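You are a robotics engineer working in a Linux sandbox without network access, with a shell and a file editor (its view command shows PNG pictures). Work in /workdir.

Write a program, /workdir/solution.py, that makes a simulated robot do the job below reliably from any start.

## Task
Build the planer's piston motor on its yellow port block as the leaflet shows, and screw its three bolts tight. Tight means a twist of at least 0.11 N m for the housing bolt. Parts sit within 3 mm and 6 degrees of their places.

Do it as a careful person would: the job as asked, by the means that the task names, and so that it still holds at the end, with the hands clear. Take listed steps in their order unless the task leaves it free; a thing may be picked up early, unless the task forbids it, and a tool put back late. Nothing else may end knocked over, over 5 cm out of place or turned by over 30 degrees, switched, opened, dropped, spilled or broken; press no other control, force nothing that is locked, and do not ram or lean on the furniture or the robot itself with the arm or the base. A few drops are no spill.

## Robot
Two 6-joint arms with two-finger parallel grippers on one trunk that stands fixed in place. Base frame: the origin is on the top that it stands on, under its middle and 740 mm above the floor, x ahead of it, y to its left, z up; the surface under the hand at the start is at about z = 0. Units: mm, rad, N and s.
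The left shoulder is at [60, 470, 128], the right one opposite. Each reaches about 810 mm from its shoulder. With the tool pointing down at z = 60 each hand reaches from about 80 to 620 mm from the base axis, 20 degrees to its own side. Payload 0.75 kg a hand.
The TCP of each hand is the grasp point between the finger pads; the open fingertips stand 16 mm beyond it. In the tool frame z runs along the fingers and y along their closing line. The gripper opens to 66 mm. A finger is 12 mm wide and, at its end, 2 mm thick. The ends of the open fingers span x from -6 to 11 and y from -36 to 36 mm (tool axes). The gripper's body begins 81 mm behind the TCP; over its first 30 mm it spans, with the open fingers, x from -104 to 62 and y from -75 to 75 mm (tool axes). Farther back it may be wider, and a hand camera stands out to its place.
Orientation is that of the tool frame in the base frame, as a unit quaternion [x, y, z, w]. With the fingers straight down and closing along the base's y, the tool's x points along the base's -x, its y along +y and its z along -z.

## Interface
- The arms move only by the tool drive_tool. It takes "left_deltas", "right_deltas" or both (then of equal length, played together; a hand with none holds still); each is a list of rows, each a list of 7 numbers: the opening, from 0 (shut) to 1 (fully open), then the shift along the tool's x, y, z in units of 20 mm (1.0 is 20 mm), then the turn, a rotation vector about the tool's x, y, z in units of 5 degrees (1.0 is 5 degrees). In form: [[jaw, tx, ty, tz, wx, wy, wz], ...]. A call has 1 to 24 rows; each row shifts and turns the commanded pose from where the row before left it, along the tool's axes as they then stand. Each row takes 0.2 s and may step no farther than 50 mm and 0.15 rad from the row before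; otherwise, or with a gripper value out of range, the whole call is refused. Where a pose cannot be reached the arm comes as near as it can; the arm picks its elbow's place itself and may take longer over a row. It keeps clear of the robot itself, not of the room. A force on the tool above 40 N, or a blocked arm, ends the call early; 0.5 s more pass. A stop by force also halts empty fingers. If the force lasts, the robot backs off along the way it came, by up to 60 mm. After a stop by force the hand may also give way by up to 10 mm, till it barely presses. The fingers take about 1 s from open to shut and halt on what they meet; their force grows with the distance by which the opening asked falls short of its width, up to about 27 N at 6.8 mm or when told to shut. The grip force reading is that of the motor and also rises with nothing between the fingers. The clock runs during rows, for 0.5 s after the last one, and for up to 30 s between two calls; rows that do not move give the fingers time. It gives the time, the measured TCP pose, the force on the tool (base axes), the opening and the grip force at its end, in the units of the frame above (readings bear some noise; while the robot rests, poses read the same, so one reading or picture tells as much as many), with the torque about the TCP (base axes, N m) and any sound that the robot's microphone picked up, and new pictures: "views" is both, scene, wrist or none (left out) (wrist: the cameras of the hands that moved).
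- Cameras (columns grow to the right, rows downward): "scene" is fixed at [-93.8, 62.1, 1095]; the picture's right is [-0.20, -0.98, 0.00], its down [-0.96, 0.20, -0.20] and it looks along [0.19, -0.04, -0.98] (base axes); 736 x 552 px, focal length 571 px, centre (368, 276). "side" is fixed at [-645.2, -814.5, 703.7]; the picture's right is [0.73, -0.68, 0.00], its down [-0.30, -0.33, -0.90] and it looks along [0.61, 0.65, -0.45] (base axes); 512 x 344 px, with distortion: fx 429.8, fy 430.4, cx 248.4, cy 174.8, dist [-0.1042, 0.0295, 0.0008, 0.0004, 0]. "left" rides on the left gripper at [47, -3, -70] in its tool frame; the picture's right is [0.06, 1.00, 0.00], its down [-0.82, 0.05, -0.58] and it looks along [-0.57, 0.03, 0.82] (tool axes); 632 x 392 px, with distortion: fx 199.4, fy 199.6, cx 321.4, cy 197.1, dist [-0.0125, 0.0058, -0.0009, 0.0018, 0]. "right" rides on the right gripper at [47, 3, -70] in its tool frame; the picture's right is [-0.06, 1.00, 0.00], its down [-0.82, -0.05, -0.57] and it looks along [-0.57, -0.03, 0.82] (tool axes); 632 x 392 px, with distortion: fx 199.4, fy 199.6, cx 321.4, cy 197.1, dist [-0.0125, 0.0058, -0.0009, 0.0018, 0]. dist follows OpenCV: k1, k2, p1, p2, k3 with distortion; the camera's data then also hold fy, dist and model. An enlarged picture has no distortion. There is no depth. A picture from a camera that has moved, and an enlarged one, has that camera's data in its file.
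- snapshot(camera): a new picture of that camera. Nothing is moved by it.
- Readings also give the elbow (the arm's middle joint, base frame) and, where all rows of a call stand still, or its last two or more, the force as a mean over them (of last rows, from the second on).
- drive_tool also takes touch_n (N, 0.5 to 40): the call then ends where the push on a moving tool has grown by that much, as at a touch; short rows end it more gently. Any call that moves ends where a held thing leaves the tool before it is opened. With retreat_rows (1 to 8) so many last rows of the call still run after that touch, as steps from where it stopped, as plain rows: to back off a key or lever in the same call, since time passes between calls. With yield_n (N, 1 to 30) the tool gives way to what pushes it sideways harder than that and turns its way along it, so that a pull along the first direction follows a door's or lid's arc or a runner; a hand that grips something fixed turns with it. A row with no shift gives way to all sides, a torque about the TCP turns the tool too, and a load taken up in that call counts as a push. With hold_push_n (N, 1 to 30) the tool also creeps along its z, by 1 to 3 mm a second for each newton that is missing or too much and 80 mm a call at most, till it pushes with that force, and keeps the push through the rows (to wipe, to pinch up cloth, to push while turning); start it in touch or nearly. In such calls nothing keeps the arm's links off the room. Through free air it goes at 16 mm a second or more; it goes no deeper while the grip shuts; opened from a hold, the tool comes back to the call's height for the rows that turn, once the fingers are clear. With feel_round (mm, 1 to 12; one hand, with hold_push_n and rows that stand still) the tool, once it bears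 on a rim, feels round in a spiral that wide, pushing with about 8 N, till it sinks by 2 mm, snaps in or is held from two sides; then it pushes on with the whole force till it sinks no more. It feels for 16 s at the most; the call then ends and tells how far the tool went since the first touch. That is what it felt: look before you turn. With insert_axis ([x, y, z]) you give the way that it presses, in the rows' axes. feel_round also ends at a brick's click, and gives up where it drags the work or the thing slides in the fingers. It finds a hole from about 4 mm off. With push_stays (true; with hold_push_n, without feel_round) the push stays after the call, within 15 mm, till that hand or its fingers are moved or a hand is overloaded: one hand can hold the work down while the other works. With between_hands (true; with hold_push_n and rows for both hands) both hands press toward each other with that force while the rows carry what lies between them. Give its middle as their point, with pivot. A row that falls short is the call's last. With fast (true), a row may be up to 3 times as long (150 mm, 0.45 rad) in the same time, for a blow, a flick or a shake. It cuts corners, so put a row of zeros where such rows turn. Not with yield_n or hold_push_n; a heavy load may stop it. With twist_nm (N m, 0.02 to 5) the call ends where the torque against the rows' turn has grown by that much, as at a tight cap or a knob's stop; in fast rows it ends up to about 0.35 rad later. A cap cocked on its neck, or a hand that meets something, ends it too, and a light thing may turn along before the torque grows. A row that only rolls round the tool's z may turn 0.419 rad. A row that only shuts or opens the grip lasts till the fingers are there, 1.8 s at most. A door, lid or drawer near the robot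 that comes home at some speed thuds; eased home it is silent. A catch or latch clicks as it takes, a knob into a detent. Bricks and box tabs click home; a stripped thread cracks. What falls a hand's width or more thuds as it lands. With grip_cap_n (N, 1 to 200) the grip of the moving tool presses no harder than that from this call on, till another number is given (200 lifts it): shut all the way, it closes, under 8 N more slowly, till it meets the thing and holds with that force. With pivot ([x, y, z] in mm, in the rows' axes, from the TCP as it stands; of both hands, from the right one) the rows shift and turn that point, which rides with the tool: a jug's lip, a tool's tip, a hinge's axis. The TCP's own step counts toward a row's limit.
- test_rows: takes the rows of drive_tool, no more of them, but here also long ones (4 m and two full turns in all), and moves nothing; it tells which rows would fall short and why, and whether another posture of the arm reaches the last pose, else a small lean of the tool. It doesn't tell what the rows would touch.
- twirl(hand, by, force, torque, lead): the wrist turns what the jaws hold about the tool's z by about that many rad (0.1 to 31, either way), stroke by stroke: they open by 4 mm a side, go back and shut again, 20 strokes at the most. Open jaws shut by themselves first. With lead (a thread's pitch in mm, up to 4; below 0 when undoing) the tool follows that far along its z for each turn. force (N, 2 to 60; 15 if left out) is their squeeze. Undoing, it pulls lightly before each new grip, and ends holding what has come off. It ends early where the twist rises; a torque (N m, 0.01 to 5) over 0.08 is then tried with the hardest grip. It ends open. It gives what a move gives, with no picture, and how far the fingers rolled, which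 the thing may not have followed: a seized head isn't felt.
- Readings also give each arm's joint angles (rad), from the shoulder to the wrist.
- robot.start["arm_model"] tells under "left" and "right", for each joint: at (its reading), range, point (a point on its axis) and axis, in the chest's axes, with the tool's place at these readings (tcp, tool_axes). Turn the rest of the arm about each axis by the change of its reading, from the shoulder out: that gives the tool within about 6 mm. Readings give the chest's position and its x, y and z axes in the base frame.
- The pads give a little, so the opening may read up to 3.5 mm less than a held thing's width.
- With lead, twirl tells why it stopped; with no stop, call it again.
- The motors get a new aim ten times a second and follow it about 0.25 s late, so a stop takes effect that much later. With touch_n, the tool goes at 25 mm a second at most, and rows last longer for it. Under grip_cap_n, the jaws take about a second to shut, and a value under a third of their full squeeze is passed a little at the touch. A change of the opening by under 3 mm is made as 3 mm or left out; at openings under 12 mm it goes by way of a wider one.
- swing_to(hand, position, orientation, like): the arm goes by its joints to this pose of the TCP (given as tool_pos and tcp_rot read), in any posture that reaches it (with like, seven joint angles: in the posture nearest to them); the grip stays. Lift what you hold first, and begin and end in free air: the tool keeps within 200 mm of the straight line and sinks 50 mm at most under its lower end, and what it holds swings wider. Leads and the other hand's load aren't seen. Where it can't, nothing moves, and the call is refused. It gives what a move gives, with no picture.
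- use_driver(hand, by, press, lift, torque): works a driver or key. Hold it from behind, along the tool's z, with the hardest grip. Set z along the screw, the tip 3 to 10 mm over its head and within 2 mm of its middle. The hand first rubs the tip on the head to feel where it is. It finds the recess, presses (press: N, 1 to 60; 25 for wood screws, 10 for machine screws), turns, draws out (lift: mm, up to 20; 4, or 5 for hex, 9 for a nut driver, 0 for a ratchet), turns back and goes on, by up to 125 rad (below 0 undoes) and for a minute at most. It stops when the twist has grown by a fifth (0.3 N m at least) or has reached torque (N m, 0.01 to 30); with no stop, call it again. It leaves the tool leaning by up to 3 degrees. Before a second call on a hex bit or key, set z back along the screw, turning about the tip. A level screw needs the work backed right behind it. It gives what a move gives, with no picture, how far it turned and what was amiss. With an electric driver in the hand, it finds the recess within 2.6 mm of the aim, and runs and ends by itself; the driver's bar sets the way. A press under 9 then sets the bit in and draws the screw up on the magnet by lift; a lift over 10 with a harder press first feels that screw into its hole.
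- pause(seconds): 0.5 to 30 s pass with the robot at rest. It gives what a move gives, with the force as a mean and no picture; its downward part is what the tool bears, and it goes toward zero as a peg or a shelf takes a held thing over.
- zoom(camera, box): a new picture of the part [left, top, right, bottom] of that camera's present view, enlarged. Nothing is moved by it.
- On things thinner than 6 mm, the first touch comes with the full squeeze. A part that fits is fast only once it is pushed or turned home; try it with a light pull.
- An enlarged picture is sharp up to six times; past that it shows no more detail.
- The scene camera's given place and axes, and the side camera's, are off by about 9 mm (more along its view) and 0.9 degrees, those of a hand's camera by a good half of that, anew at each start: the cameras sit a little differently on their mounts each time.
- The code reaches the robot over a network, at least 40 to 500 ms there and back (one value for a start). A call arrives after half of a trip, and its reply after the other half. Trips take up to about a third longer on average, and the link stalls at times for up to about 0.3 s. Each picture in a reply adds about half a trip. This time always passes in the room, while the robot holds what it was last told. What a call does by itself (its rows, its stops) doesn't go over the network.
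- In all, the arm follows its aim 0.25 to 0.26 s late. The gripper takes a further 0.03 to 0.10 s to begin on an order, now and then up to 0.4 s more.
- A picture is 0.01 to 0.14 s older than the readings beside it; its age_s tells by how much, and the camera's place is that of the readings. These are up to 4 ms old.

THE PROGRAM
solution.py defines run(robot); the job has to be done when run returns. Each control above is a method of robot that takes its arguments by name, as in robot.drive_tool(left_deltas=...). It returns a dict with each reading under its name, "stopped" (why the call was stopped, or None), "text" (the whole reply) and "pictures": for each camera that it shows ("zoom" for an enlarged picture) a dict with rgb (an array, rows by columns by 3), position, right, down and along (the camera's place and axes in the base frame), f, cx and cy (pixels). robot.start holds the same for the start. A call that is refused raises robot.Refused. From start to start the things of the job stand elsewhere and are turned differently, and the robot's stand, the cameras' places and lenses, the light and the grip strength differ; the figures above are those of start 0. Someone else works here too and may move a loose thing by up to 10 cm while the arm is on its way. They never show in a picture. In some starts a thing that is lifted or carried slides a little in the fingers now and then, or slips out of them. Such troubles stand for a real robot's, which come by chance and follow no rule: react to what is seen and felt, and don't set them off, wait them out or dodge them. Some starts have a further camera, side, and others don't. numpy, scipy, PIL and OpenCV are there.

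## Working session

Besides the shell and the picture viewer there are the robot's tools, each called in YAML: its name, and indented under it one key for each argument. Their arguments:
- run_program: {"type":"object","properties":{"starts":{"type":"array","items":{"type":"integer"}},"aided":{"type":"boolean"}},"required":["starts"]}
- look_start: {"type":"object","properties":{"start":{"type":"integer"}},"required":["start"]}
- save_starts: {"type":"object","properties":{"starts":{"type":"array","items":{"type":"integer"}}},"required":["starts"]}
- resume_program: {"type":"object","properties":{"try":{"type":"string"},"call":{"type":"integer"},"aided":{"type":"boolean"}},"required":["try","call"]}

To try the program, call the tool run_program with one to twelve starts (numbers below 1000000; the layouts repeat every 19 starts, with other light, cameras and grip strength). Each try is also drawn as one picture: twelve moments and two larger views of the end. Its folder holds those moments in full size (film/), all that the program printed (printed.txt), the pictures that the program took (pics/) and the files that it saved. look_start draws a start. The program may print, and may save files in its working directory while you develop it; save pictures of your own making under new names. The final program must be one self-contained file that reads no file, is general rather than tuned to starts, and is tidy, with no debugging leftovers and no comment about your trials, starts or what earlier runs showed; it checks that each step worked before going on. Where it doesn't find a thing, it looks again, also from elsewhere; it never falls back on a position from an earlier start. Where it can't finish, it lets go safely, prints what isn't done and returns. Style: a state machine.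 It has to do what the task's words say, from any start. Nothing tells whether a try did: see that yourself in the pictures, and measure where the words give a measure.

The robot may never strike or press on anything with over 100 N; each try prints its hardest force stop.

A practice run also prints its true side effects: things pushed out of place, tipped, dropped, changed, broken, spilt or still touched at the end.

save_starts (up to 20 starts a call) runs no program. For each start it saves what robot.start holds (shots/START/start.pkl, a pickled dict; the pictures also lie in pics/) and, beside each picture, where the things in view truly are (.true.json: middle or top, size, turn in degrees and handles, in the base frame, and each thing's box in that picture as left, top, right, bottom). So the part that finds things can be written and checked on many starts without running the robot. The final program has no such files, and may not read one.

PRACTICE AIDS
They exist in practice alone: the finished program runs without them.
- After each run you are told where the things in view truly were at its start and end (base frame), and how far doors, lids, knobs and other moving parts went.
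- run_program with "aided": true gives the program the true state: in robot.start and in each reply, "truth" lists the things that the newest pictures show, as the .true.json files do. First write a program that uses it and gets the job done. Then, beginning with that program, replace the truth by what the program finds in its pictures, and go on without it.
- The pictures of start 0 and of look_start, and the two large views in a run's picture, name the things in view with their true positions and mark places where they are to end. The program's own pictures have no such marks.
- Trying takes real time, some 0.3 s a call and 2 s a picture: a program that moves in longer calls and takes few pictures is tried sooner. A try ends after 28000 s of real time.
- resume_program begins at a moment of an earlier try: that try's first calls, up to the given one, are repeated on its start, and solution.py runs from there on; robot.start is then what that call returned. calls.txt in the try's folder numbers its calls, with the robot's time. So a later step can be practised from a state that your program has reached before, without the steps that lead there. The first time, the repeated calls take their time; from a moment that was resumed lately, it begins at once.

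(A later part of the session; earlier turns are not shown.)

```bash
cd /workdir; cat src/50_sight.py src/70_fitting.py
```

```text
# ---------------------------------------------------------------------------------------- sight

SEEN = 0.25
LOW = 38.0
TRUNK = 30.0


class Sight:
    """Takes pictures and keeps the estimate of where the things and the hands are."""

    def __init__(self, robot):
        self.robot, self.estimate, self.things = robot, Estimate(), []
        self.scene = SceneCamera(robot, self.estimate)
        self.arms = [Arm(robot, side, self.estimate) for side in ("left", "right")]

    def picture(self, eye, points=None, most=3.5):
        """A new view, enlarged as far as still shows all the points."""
        size = np.array(eye.lens.mask.shape[::-1], float)
        half, middle = size / 2, size / 2
        if points is not None:
            pixels = np.clip(eye.lens.project(apply(inv(eye.as_camera()[0]), points)), 0, size)
            half = half * max((np.ptp(pixels, axis=0) / size).max(), 1 / most)
            middle = np.clip((pixels.min(axis=0) + pixels.max(axis=0)) / 2, half, size - half)
        box = np.round(np.r_[middle - half, middle + half]).astype(int).tolist()
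        view = View(self.robot.zoom(camera=eye.name, box=box)["pictures"]["zoom"])
        if eye is not self.scene:
            Fingers(eye.width).mask(view, eye.mount)
        return view

    def calibrate(self, arm):
        """Finds where the hand's camera sits, from the edges of the fingers. Tells whether it did."""
        view, fingers, nominal = self.picture(arm), Fingers(arm.width), inv(arm.mount)
        view.mask[:] = 0
        lever = carried(nominal[:3, 3])
        doubt = lever @ np.diag(np.square([4, 4, 5, 0.007, 0.007, 0.007])) @ lever.T
        fits = []
        for depth in np.arange(-12, 13, 3):
            T = pose((0, 0, depth)) @ nominal
            T[:3, 3] = shift_search(view, *visible_edges(view, fingers, T), 30) @ T[:3, 3]
            fits.append(fit_edges(view, fingers, T, nominal, doubt, (), 3))
        fit = max(fits, key=lambda fit: fit.support)
        if fit.support > 0.55:
            arm.mount = inv(fit.T)
        return fit.support > 0.55

    def expect(self, thing, T, shift, rise=0.3, lean=0.002, turn=0.03):
        """Notes that a thing rests near T, within about so many mm and rad."""
        thing.place, thing.holder = T, None
        lever = carried(T[:3, :3] @ -thing.shape.middle * np.sin(tilt_of(T)))
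        doubt = np.diag(np.square([shift, shift, rise, 0, 0, 0.1 * is_fallen(T)]))
        doubt += spread(T, [0, 0, 0, lean, lean, turn])
        self.estimate.reset(thing, lever @ doubt @ lever.T)
        if thing not in self.things:
            self.things.append(thing)

    def forget(self, *things):
        self.things = [thing for thing in self.things if thing not in things]

    def screens(self, eye, thing):
        """What may hide part of a thing from a camera, as `visible_edges` takes it."""
        back = inv(eye.as_camera()[0])

        def cone(thing):
            middle, size = apply(back, thing.middle), np.hypot(thing.shape.radius, thing.shape.height / 2)
            return middle / np.linalg.norm(middle), np.arcsin(min(1, size / np.linalg.norm(middle)))

        def overlaps(a, b):
            return np.arccos(np.clip(a[0] @ b[0], -1, 1)) < a[1] + b[1]
        frame = pose(rotation=back[:3, :3]) @ pose(-thing.pose[:3, 3])
        return [(other.shape, frame @ other.pose) for other in self.things
                if other is not thing and overlaps(cone(other), cone(thing))]

    def match(self, eye, view, thing):
        T, doubt, _ = self.estimate.sighting(eye, thing)
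        fit = locate(view, thing.shape, T, doubt, self.screens(eye, thing))
        if thing.shape in RODS and is_fallen(thing.pose):
            fit.merit += min(tint_merit(view, thing.shape, fit.T), 1.5 * fit.support)
        return fit

    def credit(self, view, thing, fit):
        """The merit of a fit as proof that the thing is there: less where little of it shows, none for another kind."""
        enough = 400 if thing.shape is BOLT and is_fallen(thing.pose) else 120
        merit = fit.merit * min(1, fit.count / enough)
        return merit if fit.merit > SEEN and self.is_kind(view, thing.shape, fit.T) else 0

    def observe(self, eye, view, thing):
        """Fits a thing in a view, and takes the fit into the estimate if it is good. Gives its merit."""
        fit = self.match(eye, view, thing)
        if fit.merit > SEEN:
            self.estimate.update(eye, thing, fit)
        return fit.merit

    def look(self, arm, things, focus=(), margin=10.0):
        """One picture from a hand: checks its load and places the things. Gives the merits of their fits."""
        focus = list(focus) + ([arm.load] if arm.load else [])
        view = self.picture(arm, np.vstack([thing.corners(margin) for thing in focus]))
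        if arm.load:
            self.check_grip(arm, view)
        return [self.observe(arm, view, thing) for thing in things]

    def spot(self, arm, thing, margin, marks=(), least=SEEN):
        """Places a thing that has to be in view, with the help of the marks round it."""
        if self.look(arm, [*marks, thing], [thing], margin)[-1] <= least:
            raise Trouble("the %s is not where it should be" % thing.shape.name)

    def check_swing(self, arm, pivot):
        """Finds how far a rod has swung in the fingers about a point in the tool frame."""
        shape, fits = arm.load.shape, []
        view = self.picture(arm, apply(arm.tool(), [(x, y, 15 + z) for x, z in ring(shape.height, 12) for y in (-20, 20)
                                                    if z > -1]))
        before = slant_of(arm.grip)
        for slant in np.sign(before) * np.arange(abs(before) + 8 * DEG, -50 * DEG, -8 * DEG):
            grip = pose(pivot, rot([0, before - slant, 0])) @ pose(-pivot) @ arm.grip
            axes = np.kron(np.eye(2), arm.mount[:3, :3].T) @ carried(grip[:3, 3] - pivot)
            doubt = axes @ np.diag(np.square([1.5, 0.5, 1.5, 0.008, 0.06, 0.06])) @ axes.T
            fits.append(locate(view, shape, inv(arm.mount) @ grip, doubt))
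        arm.grip = arm.mount @ max(fits, key=lambda fit: (fit.merit - 0.2) * fit.count).T

    def check_grip(self, arm, view):
        """Measures how the load sits in the fingers, where it may have slid."""
        T = inv(arm.mount) @ arm.grip
        axes = np.kron(np.eye(2), arm.mount[:3, :3].T) @ carried(arm.grip[:3, 3] - [0, 0, TIP - 4])
        screens = self.screens(arm, arm.load)
        fit, slid = (locate(view, arm.load.shape, T, axes @ np.diag(np.square(sigmas)) @ axes.T, screens)
                     for sigmas in ([1, 0.5, 1.5, 0.008, 0.02, 0.03], [3, 0.5, 4, 0.008, 0.08, 0.06]))
        if slid.support > fit.support + 0.06:
            fit = slid
        if fit.support < 0.15 or not arm.holds():
            raise Trouble("the %s is not seen in the fingers" % arm.load.shape.name)
        arm.grip = arm.mount @ fit.T

    def tile(self, eye, area, margin):
        """A view of an area (x0, y0, x1, y1), together with that area."""
        x0, y0, x1, y1 = np.add(area, [-margin, -margin, margin, margin])
        return self.picture(eye, [(x, y, z) for x in (x0, x1) for y in (y0, y1) for z in (0, 50)], 6), area

    def find_in_scene(self, tiles, shape, floor):
        """Searches the scene camera's views, each in its own area, for an upright shape. Gives (fit, first guess)."""
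        camera, found = self.scene.pose, [(Fit(None), None)]
        places = [(score, T, view) for view, area in tiles
                  for score, T in plan_search(view, camera, shape, [floor], [0], area, 8)
                  if not self.occupied(T, shape)]
        for _, T, view in sorted(places, key=lambda place: -place[0])[:4]:
            seen = inv(camera) @ T
            ray, doubt = seen[:3, 3] / np.linalg.norm(seen[:3, 3]), spread(seen, [2, 2, 2, 0.015, 0.015, 0.03])
            doubt[:3, :3] += 10 ** 2 * np.outer(ray, ray)
            fit = locate(view, shape, seen, doubt)
            if fit.support > 0.3 and self.is_kind(view, shape, fit.T):
                found.append((fit, T))
        return max(found, key=lambda entry: entry[0].support)

    def blotted(self, arm, view, but=None):
        """The view with all masked that the known things account for: their edges, and their tall solids whole."""
        back, rest = inv(arm.as_camera()[0]), copy.copy(view)
        rest.mask = view.mask.copy()
        for thing in set(self.things) - {but}:
            T = back @ thing.pose
            points = visible_edges(view, thing.shape, T)[0]
            for pixel, depth in zip(view.project(points).astype(int).tolist(), points[:, 2]):
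                cv2.circle(rest.mask, pixel, int(1.5 + 1.2 * view.f / depth), 1, -1)
            for solid in thing.shape.solids:
                skin = apply(T, solid.skin())
                if thing.pose[2, 3] + solid.top > LOW and skin[:, 2].min() > 30:
                    cv2.fillConvexPoly(rest.mask, cv2.convexHull(view.project(skin).astype(np.int32)), 1)
        return rest

    def rests(self, shape, T, eye):
        """The poses, along the line of sight to T, at which a shape rests on the bench or on a low thing."""
        ray, found = eye - apply(T, shape.middle), {}
        for floor in sorted({top for _, top in self.obstacles(T[None, :3, 3]) if top < LOW} | {0}, reverse=True):
            T = pose(ray / ray[2] * (floor - shape.bottom(T))) @ T
            tops = [top for gaps, top in self.obstacles(apply(T, [shape.middle])) if gaps[0] < 0]
            if floor in tops + [0] and floor < min(found, default=np.inf) - 6:
                found[floor] = T
        return list(found.values())

    def suppose(self, thing, T):
        """Expects a thing near a rough guess. A fallen rod lies flat where the ground under it is even."""
        shape, under = thing.shape, self.obstacles(apply(T, thing.shape.skin), thing)
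        ground = np.max([np.where(gaps < 0, top, 0) for gaps, top in under] + [np.zeros(len(shape.skin))], axis=0)
        if is_fallen(T) and np.ptp(ground) < 2:
            attitude = rot(UP * azimuth_of(T)) @ rot([0, TILTS[shape][-1] * DEG, 0])
            T = pose(apply(T, shape.middle), attitude) @ pose(-shape.middle)
            self.expect(thing, raised(T, ground[0] - shape.bottom(T)), 3.5, 0.6, 0.02, 0.5)
        else:
            self.expect(thing, T, 3.5, 2 if is_fallen(T) else 4, 0.1, 0.5)

    def trial(self, arm, view, thing, guess):
        """Fits a thing near a guess. Gives (merit, pose), with no merit where the thing cannot be."""
        self.suppose(thing, guess)
        fit = self.match(arm, view, thing)
        self.forget(thing)
        T = arm.as_camera()[0] @ fit.T
        topples = thing.shape is BOLT and not is_fallen(T) and all(gaps[0] > 0 for gaps, _ in self.obstacles(T[None, :3, 3]))
        impossible = topples or thing.shape.bottom(T) < -8 or self.occupied(T, thing.shape)
        return 0 if impossible else self.credit(view, thing, fit), T

    def occupied(self, T, shape):
        """Whether a known thing, or the robot's trunk, is where this one would be."""
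        middle, size = apply(T, [shape.middle]), 4 if shape is BOLT else min(shape.radius, 30)
        trunk = [np.hypot(*middle[0, :2]) - TRUNK], np.inf
        return any(gaps[0] < 0.3 * size and middle[0, 2] - min(size, shape.height / 2) + 3.5 < top
                   for gaps, top in [trunk, *self.obstacles(middle)])

    def obstacles(self, points, but=None):
        return [entry for thing in self.things if thing is not but for entry in thing.clearances(points)]

    def is_kind(self, view, shape, T):
        """Whether the view shows that shape at T, and not another part with the same round outline."""
        if shape not in DISCS:
            return True
        supports = {}
        for rival, face in DISCS.items():
            place = T @ upright(z=DISCS[shape] - face)
            supports[rival] = locate(view, rival, place, spread(place, [0.7, 0.7, 3, 0.01, 0.01, 2])).support
        return shape is next(rival for rival in DISCS if supports[rival] > 0.85 * max(supports.values()))


# -------------------------------------------------------------------------------------- fitting

SHIFTS = np.c_[np.r_[np.zeros((3, 2)), ring(0.9, 5), ring(1.6, 6)], np.zeros(14)]
TURNS = np.c_[np.zeros((12, 2)), DEG * np.array([0, 10, -10, 20, 5, -5, 15, -15, 0, 10, -10, 20])]
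TIGHT = 0.16
PITCH = 1.25


class Level:
    """A point on a thing that the foot of a part has to pass, or to end at.

    The foot is led past it by `depth`. `tries` lists the shifts and turns with which to try again
    where the part is held up there.
    """

    def __init__(self, thing, z, at=AXIS, tries=SHIFTS, depth=6.5):
        self.thing, self.point, self.tries, self.depth = thing, np.array([*at, z], float), tries, depth

    def position(self):
        return apply(self.thing.pose, self.point)


class Step:
    """A part, the narrow places on its way, its seat, and the things to steer by.

    The part ends turned like the thing that bears its seat. It is led until its foot is `end` above
    the seat, but the fingertips stay `tips` above it. `proof` is the merit of a fit that shows the
    part there; an empty seat has like edges.
    """

    def __init__(self, part, gates, seat, marks, tips=-50.0, end=-3.0):
        self.part, self.gates, self.seat, self.marks = part, gates, seat, marks
        self.tips, self.end = tips, end
        self.proof = 0.55 if part.shape in (PISTON, THRUST) else 0.4
        self.hold, self.origin, self.pickup, self.troubles = None, None, None, 0

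    def place(self):
        return upright(*self.seat.position(), yaw_of(self.seat.thing.pose))

    def swap_places(self, other):
        self.gates, self.seat, other.gates, other.seat = other.gates, other.seat, self.gates, self.seat


class Fitter(Hands):
    """Leads held parts through narrow places to their seats, and drives the bolts."""

    def watch(self, step):
        """Looks at the held part and at the things to steer by, which may have been nudged."""
        for mark in step.marks[1:]:
            turn = {ROTOR: 0.17, HOUSING: 0.04}.get(mark.shape, 0.005)
            self.estimate.loosen(mark, np.diag(np.square([0.1, 0.1, 0.03, 0.001, 0.001, turn])))
        if max(self.look(self.arm, step.marks, step.marks[1:])) <= SEEN:
            raise Trouble("the place for the %s is not seen" % step.part.shape.name)

    def over(self, step, level, height, shift=(0, 0, 0)):
        """The tool's pose that holds the part upright, with its foot `height` above a level."""
        foot = level.position() + [*shift[:2], height]
        return upright(*foot, yaw_of(step.place()) + shift[2]) @ inv(self.arm.grip)

    def height(self, step, level):
        return step.part.pose[2, 3] - level.position()[2]

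    def depth(self, step):
        """How far the part's foot is below its first gate. It is far below 0 where the part is elsewhere."""
        near = distance_across(step.part.pose[:3, 3], step.seat.position()) < 30
        return -self.height(step, step.gates[0]) if near else -np.inf

    def lowest(self, step, level):
        """How low the foot may be led, as a height above a level: a little past the seat, if the fingers allow."""
        fingers = hand_points(self.arm.width)
        tips = apply(inv(self.arm.grip), fingers[fingers[:, 2] > 0])[:, 2].min()
        return step.seat.position()[2] - level.position()[2] + max(step.end, step.tips + 0.5 - tips)

    def best_turn(self, step):
        """Of the turns at which the held part looks the same, the one that suits the hand best, as (cost, turn)."""
        arm, place = self.arm, step.place()
        seat, start = raised(place, self.lowest(step, step.seat)), pose(step.gates[0].position() + 30 * UP, place[:3, :3])

        def cost(turn):
            hand = inv(arm.grip @ upright(yaw=turn))
            return self.crowding(seat @ hand, arm.width + 9, arm.load) + arm.strain(seat @ hand) + arm.strain(start @ hand)
        return min((cost(turn), turn) for turn in np.arange(0, 6.28, arm.load.shape.period or 10 * DEG))

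    def sink(self, step, level, height, shift):
        """Lowers the part in short stages, so that it never presses hard where it is held up."""
        start = self.height(step, level)
        for stage in np.linspace(start, height, int(abs(start - height) / 14) + 2)[1:]:
            self.arm.move(self.over(step, level, stage, shift), pace=5, free=False)
            if self.height(step, level) > stage + 6:
                raise Trouble("the %s is held up" % step.part.shape.name)

    def enter(self, step, gate, turn):
        """Lowers the part through a gate; where it is held up, lifts it and aims anew. Gives the turn that did it."""
        arm = self.arm
        slack = [0.6, 0.6, 1.5, 0.012, 0.012, 0.012 if step.part.shape.period else 0.03]
        for shift in gate.tries + turn:
            arm.steer(self.over(step, gate, 2.5, shift), arm.grip[:3, 3], slack)
            self.watch(step)
            arm.steer(self.over(step, gate, 2.5, shift), arm.grip[:3, 3], slack)
            arm.move(self.over(step, gate, max(-gate.depth, self.lowest(step, gate)), shift), pace=3, free=False)
            if self.height(step, gate) < 3.7 - gate.depth or self.height(step, step.seat) < 2:
                return shift * UP
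            arm.move(raised(arm.tool(), 4), free=False)
        raise Trouble("the %s does not go in" % step.part.shape.name)

    def insert(self, step):
        """Carries the part through its gates and down to its seat, or to where it is let slide onto it."""
        turn = np.zeros(3)
        self.travel(self.arm, self.over(step, step.gates[0], 20))
        self.watch(step)
        self.arm.move(self.over(step, step.gates[0], 4), pace=8)
        for gate in step.gates:
            if self.height(step, gate) > 6:
                self.sink(step, gate, 3, turn)
            turn = self.enter(step, gate, turn)
        if step.part.shape is BOLT:
            self.sink(step, step.gates[0], -65, turn)
            self.square_up(step, step.gates[0].thing)
        end = self.lowest(step, step.seat)
        self.sink(step, step.seat, end, turn)
        if end < 3:
            self.watch(step)
            if self.height(step, step.seat) > max(end, 0) + 2.8 or tilt_of(step.part.pose) > 6 * DEG:
                raise Trouble("the %s does not reach its seat" % step.part.shape.name)

    def square_up(self, step, thing):
        """Turns a thing on the block back into line, by the held part that is stuck in it."""
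        for _ in range(9):
            error = wrap(yaw_of(thing.pose) - yaw_of(self.block.pose), thing.shape.period)
            if abs(error) < 2 * DEG:
                return
            turn = self.block.pose @ upright(yaw=np.clip(-error, -0.2, 0.2)) @ inv(self.block.pose)
            self.arm.move(turn @ self.arm.tool(), pace=4, free=False)
            thing.place = turn @ thing.place
            self.watch(step)

    def caught(self, step):
        """Whether a part that was lost over the motor is in its seat or on a gate. If so, it is known again."""
        part, gate = step.part, step.gates[0]
        if gate.thing.shape is HOUSING:
            self.estimate.loosen(gate.thing, np.diag([0, 0, 0, 0, 0, 0.5 ** 2]))
            self.spot(self.overlook(self.block.middle, HOVER, 0, 30), gate.thing, 10, [self.block])
            gate.thing.place = aligned(gate.thing.pose, self.block.pose, HOUSING.period)
        for level in [step.seat] + step.gates[::-1]:
            guess = upright(*gate.position()[:2], level.position()[2], yaw_of(step.place()))
            if self.confirm(part, guess, step.proof) and distance_across(part.middle, gate.position()) < 10:
                self.things.append(part)
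                return True
        return False

    def is_seated(self, step):
        shape, top = step.part.shape, pose(UP * step.part.shape.height)
        error = twist_between(step.place() @ top, step.part.pose @ top)
        turn = wrap(error[5], shape.period) if shape.period and shape not in RODS else 0
        return max(np.hypot(*error[:2]), abs(error[2])) < 2.8 and max(tilt_of(step.part.pose), abs(turn)) < 5 * DEG

    def on_head(self, bolt, above):
        """The tool's pose over a bolt's head, square to its flats, with the wrist rolled far back."""
        heading = self.arm.bearing(bolt.middle) + 2.2
        heading += wrap(yaw_of(bolt.pose) + 30 * DEG - heading, BOLT.period)
        return pointing_down(apply(bolt.pose, UP * GRIPS[BOLT][0]) + UP * (TIP + above), heading)

    def stroke(self, step):
        """Turns a bolt as far as the wrist goes. Tells whether it stopped and then bore the full twist."""
        arm, bolt = self.arm, step.part
        arm.move(self.on_head(bolt, 11), pace=5)
        self.spot(arm, bolt, 10, step.marks)
        arm.steer(self.on_head(bolt, 10), TIPS, [1, 1, 2, 0.012, 0.012, 0.06])
        arm.move(self.on_head(bolt, 0.5), pace=5)
        self.pinch(arm, self.on_head(bolt, 0), GRIPS[BOLT][1], 0.06)
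        arm.push(-4 * UP)
        start, twists = arm.joints @ arm.chain.rolling, []
        stopped = arm.roll(2.6 - start, 0.25, twist_nm=TIGHT)
        turned = arm.joints @ arm.chain.rolling - start
        if stopped:
            twists = [arm.twist for _ in range(3) if not arm.roll(0.07, 0.1)]
        bolt.place = bolt.place @ upright(z=-PITCH * turned / (2 * np.pi), yaw=-turned)
        self.estimate.loosen(bolt, np.diag(np.square([0.2, 0.2, 0.7, 0, 0, 0.1])))
        arm.relax()
        arm.set_jaw(23)
        arm.move(raised(arm.tool(), 12), pace=6, free=False)
        arm.settle()
        return len(twists) == 3 and np.median(twists) > TIGHT

    def screw(self, step, strokes):
        """Gives a bolt up to so many strokes. Tells whether it got tight."""
        self.arm.jaw = 23 / OPENING
        self.travel(self.arm, self.on_head(step.part, 18))
        return any(self.stroke(step) for _ in range(strokes))
```

```bash
cd /workdir; grep -E "TROUBLE|SWUNG|HOLD|Trouble" runs/*047*/*53*/notes.txt 2>/dev/null | cut -c1-220 | sed -n 1,70p; ls runs | tail -5; awk 'length > 120 {print FILENAME": "FNR": "length}' src/*.py
```

```text
047_start51
047_start52
047_start53
047_start54
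047_start55
src/15_parts.py: 55: 125
src/40_arm.py: 50: 125
src/40_arm.py: 51: 123
src/50_sight.py: 196: 125
src/60_hands.py: 117: 121
src/60_hands.py: 250: 121
src/60_hands.py: 294: 122
src/70_fitting.py: 79: 122
src/70_fitting.py: 83: 123
```

```bash
cd /workdir; cat src/10_shapes.py src/15_parts.py src/25_fingers.py src/30_estimate.py
```

```text
# --------------------------------------------------------------------------------------- shapes

def outline(discs, grow, spacing=1.0):
    """Evenly spaced points and outward normals on the convex hull of discs (x, y, radius)."""
    normals = ring(1.0, 720, 0.001)
    owner = np.argmax(normals @ discs[:, :2].T + discs[:, 2], axis=1)
    rim = discs[owner, :2] + normals * (discs[owner, 2:] + grow)
    rim, normals = np.r_[rim, rim[:1]], np.r_[normals, normals[:1]]
    along = np.r_[0, np.cumsum(np.linalg.norm(np.diff(rim, axis=0), axis=1))]
    count = max(12, int(along[-1] / spacing))
    stations = (np.arange(count) + 0.5) * along[-1] / count
    both = np.array([np.interp(stations, along, column) for column in np.c_[rim, normals].T]).T
    return both[:, :2], both[:, 2:]


def radii_between(profile, z0, z1):
    """The radii of a profile [(radius, z), ...] at the two ends of a slab, or None outside it."""
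    for (ra, za), (rb, zb) in zip(profile, profile[1:]):
        if za <= z0 and z1 <= zb and zb > za:
            return [ra + (rb - ra) * (z - za) / (zb - za) for z in (z0, z1)]
    return None


class Solid:
    """An upright solid with round holes.

    Its cross-section is the convex hull of `discs`, grown by the radius that `profile` gives for
    each height. `holes` is a list of (centres, profile). Profiles run from the bottom up; a third
    entry False in a profile's point marks an edge that is too faint to be looked for.
    """

    def __init__(self, profile, holes=(), discs=((0, 0, 0),), spacing=1.0):
        self.discs = np.array(discs, float)
        self.profile = [point[:2] for point in profile]
        self.rims = [(self.discs, point[0], point[1], 1) for point in profile if point[2:] != (False,)]
        bores = []
        for centres, bore in holes:
            centres = np.array(centres, float).reshape(-1, 2)
            bores.append((centres, [point[:2] for point in bore]))
            self.rims += [(np.array([[x, y, 0]]), point[0], point[1], -1)
                          for point in bore if point[2:] != (False,) for x, y in centres]
        self.spacing, self.top = spacing, self.profile[-1][1]
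        self.faces = ring(1.0, 48)
        self.support = (self.faces @ self.discs[:, :2].T + self.discs[:, 2]).max(axis=1)
        levels = sorted({z for _, z in self.profile} | {z for _, bore in bores for _, z in bore})
        self.slabs = []
        for z0, z1 in zip(levels, levels[1:]):
            outer = radii_between(self.profile, z0, z1)
            inner = [(centres, radii_between(bore, z0, z1)) for centres, bore in bores]
            if outer is not None:
                self.slabs.append((z0, z1, outer, [hole for hole in inner if hole[1] is not None]))

    def edges(self):
        """Points on the solid's rims, with the rims' directions there."""
        points, tangents = [np.zeros((0, 3))], [np.zeros((0, 3))]
        for discs, grow, z, _ in self.rims:
            rim, normals = outline(discs, grow, self.spacing)
            points.append(np.c_[rim, np.full(len(rim), z)])
            tangents.append(np.c_[-normals[:, 1], normals[:, 0], np.zeros(len(rim))])
        return np.vstack(points), np.vstack(tangents)

    def skin(self):
        """A few points all over the outside."""
        return np.array([(x, y, z) for grow, z in self.profile for x, y in outline(self.discs, grow, 12)[0]])

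    def limbs(self, eye):
        """Points on the lines where a round solid's sides turn away from the eye."""
        points, tangents = [np.zeros((0, 3))], [np.zeros((0, 3))]
        centre = self.discs[0, :2]
        offset = eye[:2] - centre
        reach, bearing = np.hypot(*offset), np.arctan2(offset[1], offset[0])
        for (ra, za), (rb, zb) in zip(self.profile, self.profile[1:]):
            if len(self.discs) == 1 and ra == rb and zb - za > 2.5 and reach > 1.2 * ra:
                heights = np.arange(za + 0.5, zb - 0.4, self.spacing)
                for angle in bearing + np.arccos(ra / reach) * np.array([-1, 1]):
                    points.append(np.c_[np.tile(centre + ring(ra, 1, angle)[0], (len(heights), 1)), heights])
                    tangents.append(np.tile(UP, (len(heights), 1)))
        return np.vstack(points), np.vstack(tangents)

    def gaps(self, points):
        """How far points lie outside the solid's widest outline."""
        return (points[:, :2] @ self.faces.T - self.support).max(axis=1) - max(radius for radius, _ in self.profile)

    def hides(self, points, eye, slack):
        """Which points the solid hides from the eye; it counts as thinner all round by `slack`."""
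        hidden = np.zeros(len(points), bool)
        rays = eye - points
        rise = np.where(np.abs(rays[:, 2]) < 1e-6, 1e-6, rays[:, 2])
        for z0, z1, outer, holes in self.slabs:
            t = np.clip((np.array([[z0 + 0.02], [z1 - 0.02]]) - points[:, 2]) / rise, 0, 1)
            index = np.flatnonzero((t[0] != t[1]) & ~hidden)
            ends = points[index] + t[:, index, None] * rays[index]
            share = (ends[..., 2] - z0) / (z1 - z0)
            crossed = self._crosses(ends[..., :2], outer[0] + (outer[1] - outer[0]) * share - slack)
            for centres, (ra, rb) in holes:
                gaps = np.linalg.norm(ends[:, :, None, :2] - centres, axis=3)
                crossed &= ~(gaps < (ra + (rb - ra) * share + slack)[..., None]).all(axis=0).any(axis=1)
            hidden[index[crossed]] = True
        return hidden

    def _crosses(self, ends, radii):
        if len(self.discs) == 1:
            a, step = ends[0] - self.discs[0, :2], ends[1] - ends[0]
            s = np.clip(-(a * step).sum(axis=1) / ((step ** 2).sum(axis=1) + 1e-9), 0, 1)
            return np.any([np.linalg.norm(a + u[:, None] * step, axis=1) < radii[0] + u * (radii[1] - radii[0])
                           for u in (s, 0 * s, 0 * s + 1)], axis=0)
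        a, b = ends @ self.faces.T - self.support - radii[..., None]
        s = a / np.where(a == b, 1e-9, a - b)
        enter = np.where(a > 0, np.where(b > 0, 2, s), 0).max(axis=1)
        leave = np.where((b > 0) & (a <= 0), s, 1).min(axis=1)
        return enter < leave


class Shape:
    """A rigid thing made of solids. It looks the same after a turn by `period` about its z.

    `lines` lists further edges, each as a row of points.
    """

    def __init__(self, name, solids, period=0.0, lines=()):
        self.name, self.solids, self.period = name, solids, period
        edges = [solid.edges() for solid in solids]
        for line in lines:
            steps = np.gradient(line, axis=0)
            edges.append((line, steps / np.linalg.norm(steps, axis=1, keepdims=True)))
        self.points, self.tangents = map(np.vstack, zip(*edges))
        self.skin = np.vstack([solid.skin() for solid in solids])
        self.height = max(solid.top for solid in solids)
        self.middle = UP * self.height / 2
        self.radius = np.hypot(*self.points[:, :2].T).max()

    def box(self, T, margin):
        """Points that enclose the shape at the pose T."""
        return apply(T, [(x, y, z) for x, y in ring(self.radius + margin, 12) for z in (0, self.height)])

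    def bottom(self, T):
        """The height of the shape's lowest point at the pose T."""
        return apply(T, self.skin)[:, 2].min()

    def contours(self, eye):
        parts = [(self.points, self.tangents)] + [solid.limbs(eye) for solid in self.solids]
        return map(np.vstack, zip(*parts))

    def hides(self, points, eye, slack):
        return np.any([solid.hides(points, eye, slack) for solid in self.solids], axis=0)


AXIS = (0, 0)
LUGS = ring(47, 3)
BORES = ring(21.5, 9)
FLANGE = [(x, y, 10) for x, y in LUGS] + [(0, 0, 40)]
WASHERS = [(x, y) for x in (-63, 63) for y in (-73, 73)]
PINS = [(-24, 0), (24, 0)]
BLOCK = Shape("port block", [
    Solid([(0, 0), (0, 10)], discs=[(x, y, 8) for x in (-67, 67) for y in (-77, 77)], spacing=2),
    *[Solid([(6.85, 10, False), (6.85, 11.3)], discs=[(x, y, 0)]) for x, y in WASHERS],
    Solid([(0, 10), (0, 44)], [(LUGS, [(4.1, 20, False), (4.1, 41.8), (6.4, 44)])], FLANGE),
    Solid([(32, 44), (32, 46.8), (30.8, 48)]),
    Solid([(10, 48), (10, 57.5), (8.5, 59)], [(AXIS, [(5.4, 48, False), (5.4, 57.5), (6.85, 59)])]),
    *[Solid([(2, 48), (2, 51, False), (0.5, 53, False)], discs=[(x, y, 0)], spacing=0.7) for x, y in PINS],
], 2 * np.pi)
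VALVE = Shape("valve plate", [Solid([(29.5, 0), (29.5, 4.65, False), (29.15, 5)], [
    (AXIS, [(10.35, 0), (10.35, 3.8), (11.55, 5)]), (PINS, [(2.65, 0), (2.65, 3.8), (3.85, 5)])])], np.pi,
    [np.c_[ring(radius, 136, phase)[:35], np.full(35, 5)] for radius in (19, 23.9) for phase in (45 * DEG, 225 * DEG)])
BARREL = Shape("cylinder barrel", [
    Solid([(30, 0), (30, 39.8, False), (29.8, 40)], [(BORES, [(6.2, 5, False), (6.2, 39.2), (7, 40)])]),
    Solid([(10, 40), (10, 47.1), (9.1, 48)], [(AXIS, [(7.3, 40, False), (7.3, 47), (8.3, 48)])])], 40 * DEG)
GUIDE = Shape("ball guide", [Solid([(14.5, 0), (14.5, 7.6), (14.1, 8), (12.55, 8), (12.3, 11, False), (11.2, 14)],
                                   [(AXIS, [(11.3, 0, False), (10.35, 1), (10.35, 14)])], spacing=0.6)])
RETAINER = Shape("piston retainer", [Solid([(30, 0), (30, 3.65, False), (29.65, 4)], [
    (AXIS, [(13, 0), (13, 4)]), (BORES, [(6.57, 0), (6.57, 4)])])], 40 * DEG)
PISTON = Shape("piston", [Solid([(4.4, 0), (5.95, 1.6), (5.95, 34.6), (5.2, 35.4), (5.2, 36.3, False), (5.9, 39, False),
                                 (5.9, 45, False), (7, 45), (7, 49)], spacing=0.5)])
ROTOR = Shape("retainer with its pistons", RETAINER.solids + [
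    Solid([(7, 4), (7, 8)], discs=[(x, y, 0)], spacing=0.8) for x, y in BORES], 40 * DEG)
SHAFT = Shape("drive shaft", [Solid([(5, 0), (5, 15, False), (5.8, 15, False), (5.8, 22, False), (7.2, 24, False),
                                     (7.2, 46.5, False), (9.5, 46.5), (9.5, 60), (8, 61.5), (8, 105.5), (6.5, 107)],
                                    spacing=0.6)], 40 * DEG)
THRUST = Shape("thrust plate", [Solid([(29.5, 0), (29.5, 4.65, False), (29.15, 5)],
                                      [(AXIS, [(9.95, 0), (9.95, 3.8), (11.15, 5)])])])
HOUSING = Shape("motor housing", [
    Solid([(36.4, 0), (36.4, 72, False)]),
    *[Solid([(10, 0), (10, 72, False)], discs=[(x, y, 0)]) for x, y in LUGS],
    Solid([(0, 72), (0, 79.8, False), (-0.2, 80)], [(LUGS, [(4.5, 72, False), (4.5, 78.8), (5.8, 80)])], FLANGE),
    Solid([(15.1, 80), (15.1, 98)], [(AXIS, [(8.8, 80, False), (8.8, 98)])])], 120 * DEG)
HEXAGON = np.c_[ring(1, 6, 30 * DEG), np.zeros(6)]
BOLT = Shape("housing bolt", [
    Solid([(2.8, 0, False), (3.9, 2.7), (3.9, 88.5, False), (8.5, 88.5), (8.5, 90.5)], spacing=0.6),
    Solid([(0, 90.5), (0, 98.7)], discs=7.5 * HEXAGON, spacing=0.5),
    Solid([(0, 98.7, False), (0, 100)], discs=6.55 * HEXAGON, spacing=0.5),
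], 60 * DEG, [np.linspace(corner + 91 * UP, corner + 98.3 * UP, 14) for corner in 7.5 * HEXAGON])

TRAY_HOLES = [(x, y) for x in (-46, 0, 46) for y in (-46, 0, 46)]
TRAY = Shape("piston tray", [
    Solid([(0, 0, False), (0, 4)], discs=[(x, y, 5) for x in (-58, 58) for y in (-78, 78)], spacing=2),
    Solid([(0, 4, False), (0, 18.3)], [(TRAY_HOLES, [(7.4, 4, False), (7.4, 18.3)])],
          [(x, y, 4) for x in (-59, 59) for y in (-59, 59)], spacing=1.5)], np.pi)
SHAFT_HOLE = (0, 69)
BOLT_HOLES = [(0, 23), (0, -23), (0, -69)]
STAND = Shape("bolt stand", [
    Solid([(0, 0, False), (0, 4)], discs=[(x, y, 5) for x in (-13, 13) for y in (-100, 100)], spacing=1.5),
    Solid([(0, 4, False), (0, 34)], [(SHAFT_HOLE, [(8.2, 4, False), (8.2, 34)]), (BOLT_HOLES, [(5.1, 4, False), (5.1, 34)])],
          [(x, y, 4) for x in (-14, 14) for y in (-81, 81)], spacing=1.5)], 2 * np.pi)
RAIL_TOP = 13.0
RAIL = Shape("plate rail", [Solid([(0, 0, False), (0, RAIL_TOP)], spacing=3,
                                  discs=[(x, y, 1) for x in (-125, 125) for y in (-16, 16)])], np.pi)
DISCS = {BARREL: 40, RETAINER: 4, VALVE: 5, THRUST: 5}
RODS = (PISTON, SHAFT, BOLT)
# How a fallen rod stands out from what it lies on. First the contrast that says nothing either way, then
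# stretches of the rod: from and to, offsets on it and beside it, and weights for being warmer and blacker.
TINTS = {PISTON: (0.28, [(39, 48, 4, 10, (1, 0)), (4, 33, 2.5, 9, (-0.6, 0))]),
         SHAFT: (0.0, [(3, 21, 3, 7.5, (-0.3, 0)), (63, 104, 5.5, 10.5, (-0.4, 0))]),
         BOLT: (0.45, [(2, 10, 2.5, 5.5, (0, 0.25)), (14, 86, 2.5, 6.5, (0, 0.25)), (90, 99, 6.5, 10, (0, 0.9))])}
WEIGHTS = {BARREL: 3.5, HOUSING: 3.0, SHAFT: 1.3, VALVE: 0.9, THRUST: 0.9}
# The tilts, in degrees, at which a lost part is looked for. A rod lies flat at the last one.
TILTS = {PISTON: [0, 89], SHAFT: [0, 70, 90], BOLT: [0, 70, 87], VALVE: [0, 20], RETAINER: [0, 20], THRUST: [0, 20],
         GUIDE: [0, 25], BARREL: [0, 15], HOUSING: [0, 10]}


class Fingers:
    """The edges of a gripper's two fingers at one opening, in the tool frame."""

    period, radius = 0.0, 40.0
    NEAR, FAR, OUTER = np.array([[0.194, 0.105, -1], [-0.353, 0.098, -1], [0.198, 0.453, -1]])

    def __init__(self, width):
        near, far = np.array([7.8, width / 2 - 0.05, TIP]), np.array([-2.25, width / 2 - 0.05, TIP])
        outer = near + [0, 1.55, 0]
        lines = [(near, far, 24), (near, outer, 3), (near, near + 45 * self.NEAR, 30),
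                 (far, far + 45 * self.FAR, 45), (outer, outer + 45 * self.OUTER, 45)]
        points = np.vstack([np.linspace(a, b, 2 * count + 1)[1::2] for a, b, count in lines])
        tangents = np.vstack([np.tile((b - a) / np.linalg.norm(b - a), (count, 1)) for a, b, count in lines])
        knuckle, root = outer + 58 * self.OUTER, far + 78 * self.FAR
        cover = np.array([far, near, outer, knuckle, knuckle + [0, 90, 0], root + [0, 90, 0], root])
        mirror = np.array([1, -1, 1])
        self.points, self.tangents = np.r_[points, points * mirror], np.r_[tangents, tangents * mirror]
        self.covers = [cover, cover * mirror]

    def contours(self, eye):
        return self.points, self.tangents

    def hides(self, points, eye, slack):
        return np.zeros(len(points), bool)

    def mask(self, view, mount):
        """Marks the fingers in a view from the camera at `mount`."""
        for cover in self.covers:
            corners = np.round(view.project(apply(inv(mount), cover))).astype(np.int32)
            cv2.fillPoly(view.mask, [corners], 1)
            cv2.polylines(view.mask, [corners], True, 1, int(3 + view.f / 60))


# ------------------------------------------------------------------------------------- estimate

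class Thing:
    """A part or a fixture. It rests at `place`, maybe in a `rack`, or is carried by the arm `holder`."""

    def __init__(self, shape, rack=None):
        self.shape, self.rack, self.place, self.holder = shape, rack, None, None

    @property
    def pose(self):
        return self.holder.tool() @ self.holder.grip if self.holder else self.place

    def nudge(self, twist):
        self.place = moved(self.place, twist)

    def source(self):
        """The member whose unknowns set the thing's pose, and how the pose changes with them."""
        if self.holder:
            return self.holder, self.holder.riding(self.holder.grip)[1]
        return self, np.eye(6)

    @property
    def middle(self):
        return apply(self.pose, self.shape.middle)

    def corners(self, margin=0.0):
        return self.shape.box(self.pose, margin)

    def clearances(self, points):
        """For each of its solids, how far the points lie beside it, and the height of its top."""
        T, shape = self.pose, self.shape
        if is_fallen(T):
            axis = apply(T, np.linspace(0 * UP, shape.height * UP, 20))
            gaps = np.linalg.norm(points[:, None, :2] - axis[:, :2], axis=2).min(axis=1)
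            return [(gaps - shape.radius, axis[:, 2].max() + shape.radius)]
        return [(solid.gaps(apply(inv(T), points)), T[2, 3] + solid.top) for solid in shape.solids]


class SceneCamera:
    name = "scene"

    def __init__(self, robot, estimate):
        self.lens = View(robot.start["pictures"]["scene"])
        self.pose = self.lens.given
        estimate.reset(self, spread(self.pose, [7, 7, 14, 0.012, 0.012, 0.012]))

    def nudge(self, twist):
        self.pose = moved(self.pose, twist)

    def as_camera(self):
        """The camera's pose, and how that changes with its six unknowns."""
        return self.pose, np.eye(6)


class Estimate:
    """A Kalman filter over six unknowns of each member: a pose, or an arm's joint offsets."""

    def __init__(self):
        self.members, self.P = [], np.zeros((0, 0))

    def span(self, member):
        if member not in self.members:
            self.members.append(member)
            self.P = np.pad(self.P, (0, 6))
        first = 6 * self.members.index(member)
        return slice(first, first + 6)

    def loosen(self, member, covariance):
        span = self.span(member)
        self.P[span, span] += covariance

    def reset(self, member, covariance):
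        span = self.span(member)
        self.P[span], self.P[:, span] = 0, 0
        self.P[span, span] = covariance

    def sighting(self, eye, thing):
        """The pose in which a camera should see a thing, its covariance and its derivative."""
        camera, camera_jacobian = eye.as_camera()
        axes = np.kron(np.eye(2), camera[:3, :3].T)
        H = np.zeros((6, len(self.P)))
        member, jacobian = thing.source()
        H[:, self.span(member)] = axes @ jacobian
        H[:, self.span(eye)] = -axes @ carried(thing.pose[:3, 3] - camera[:3, 3]) @ camera_jacobian
        T = inv(camera) @ thing.pose
        distance = np.linalg.norm(T[:3, 3])
        noise = np.diag(np.r_[[0.0007 * distance] * 3, [0.15 / thing.shape.radius] * 3] ** 2)
        noise[:3, :3] += 0.003 ** 2 * np.outer(T[:3, 3], T[:3, 3])
        return T, H @ self.P @ H.T + noise, H

    def update(self, eye, thing, fit):
        T, doubt, H = self.sighting(eye, thing)
        stiffness = np.linalg.inv(doubt)
        gain = self.P @ H.T @ stiffness
        self.P = self.P - gain @ (doubt - np.linalg.inv(stiffness + fit.information)) @ gain.T
        self.P = (self.P + self.P.T) / 2
        for member, step in zip(self.members, (gain @ twist_between(T, fit.T)).reshape(-1, 6)):
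            member.nudge(step)
            self.loosen(member, np.diag((0.03 * step) ** 2))
```

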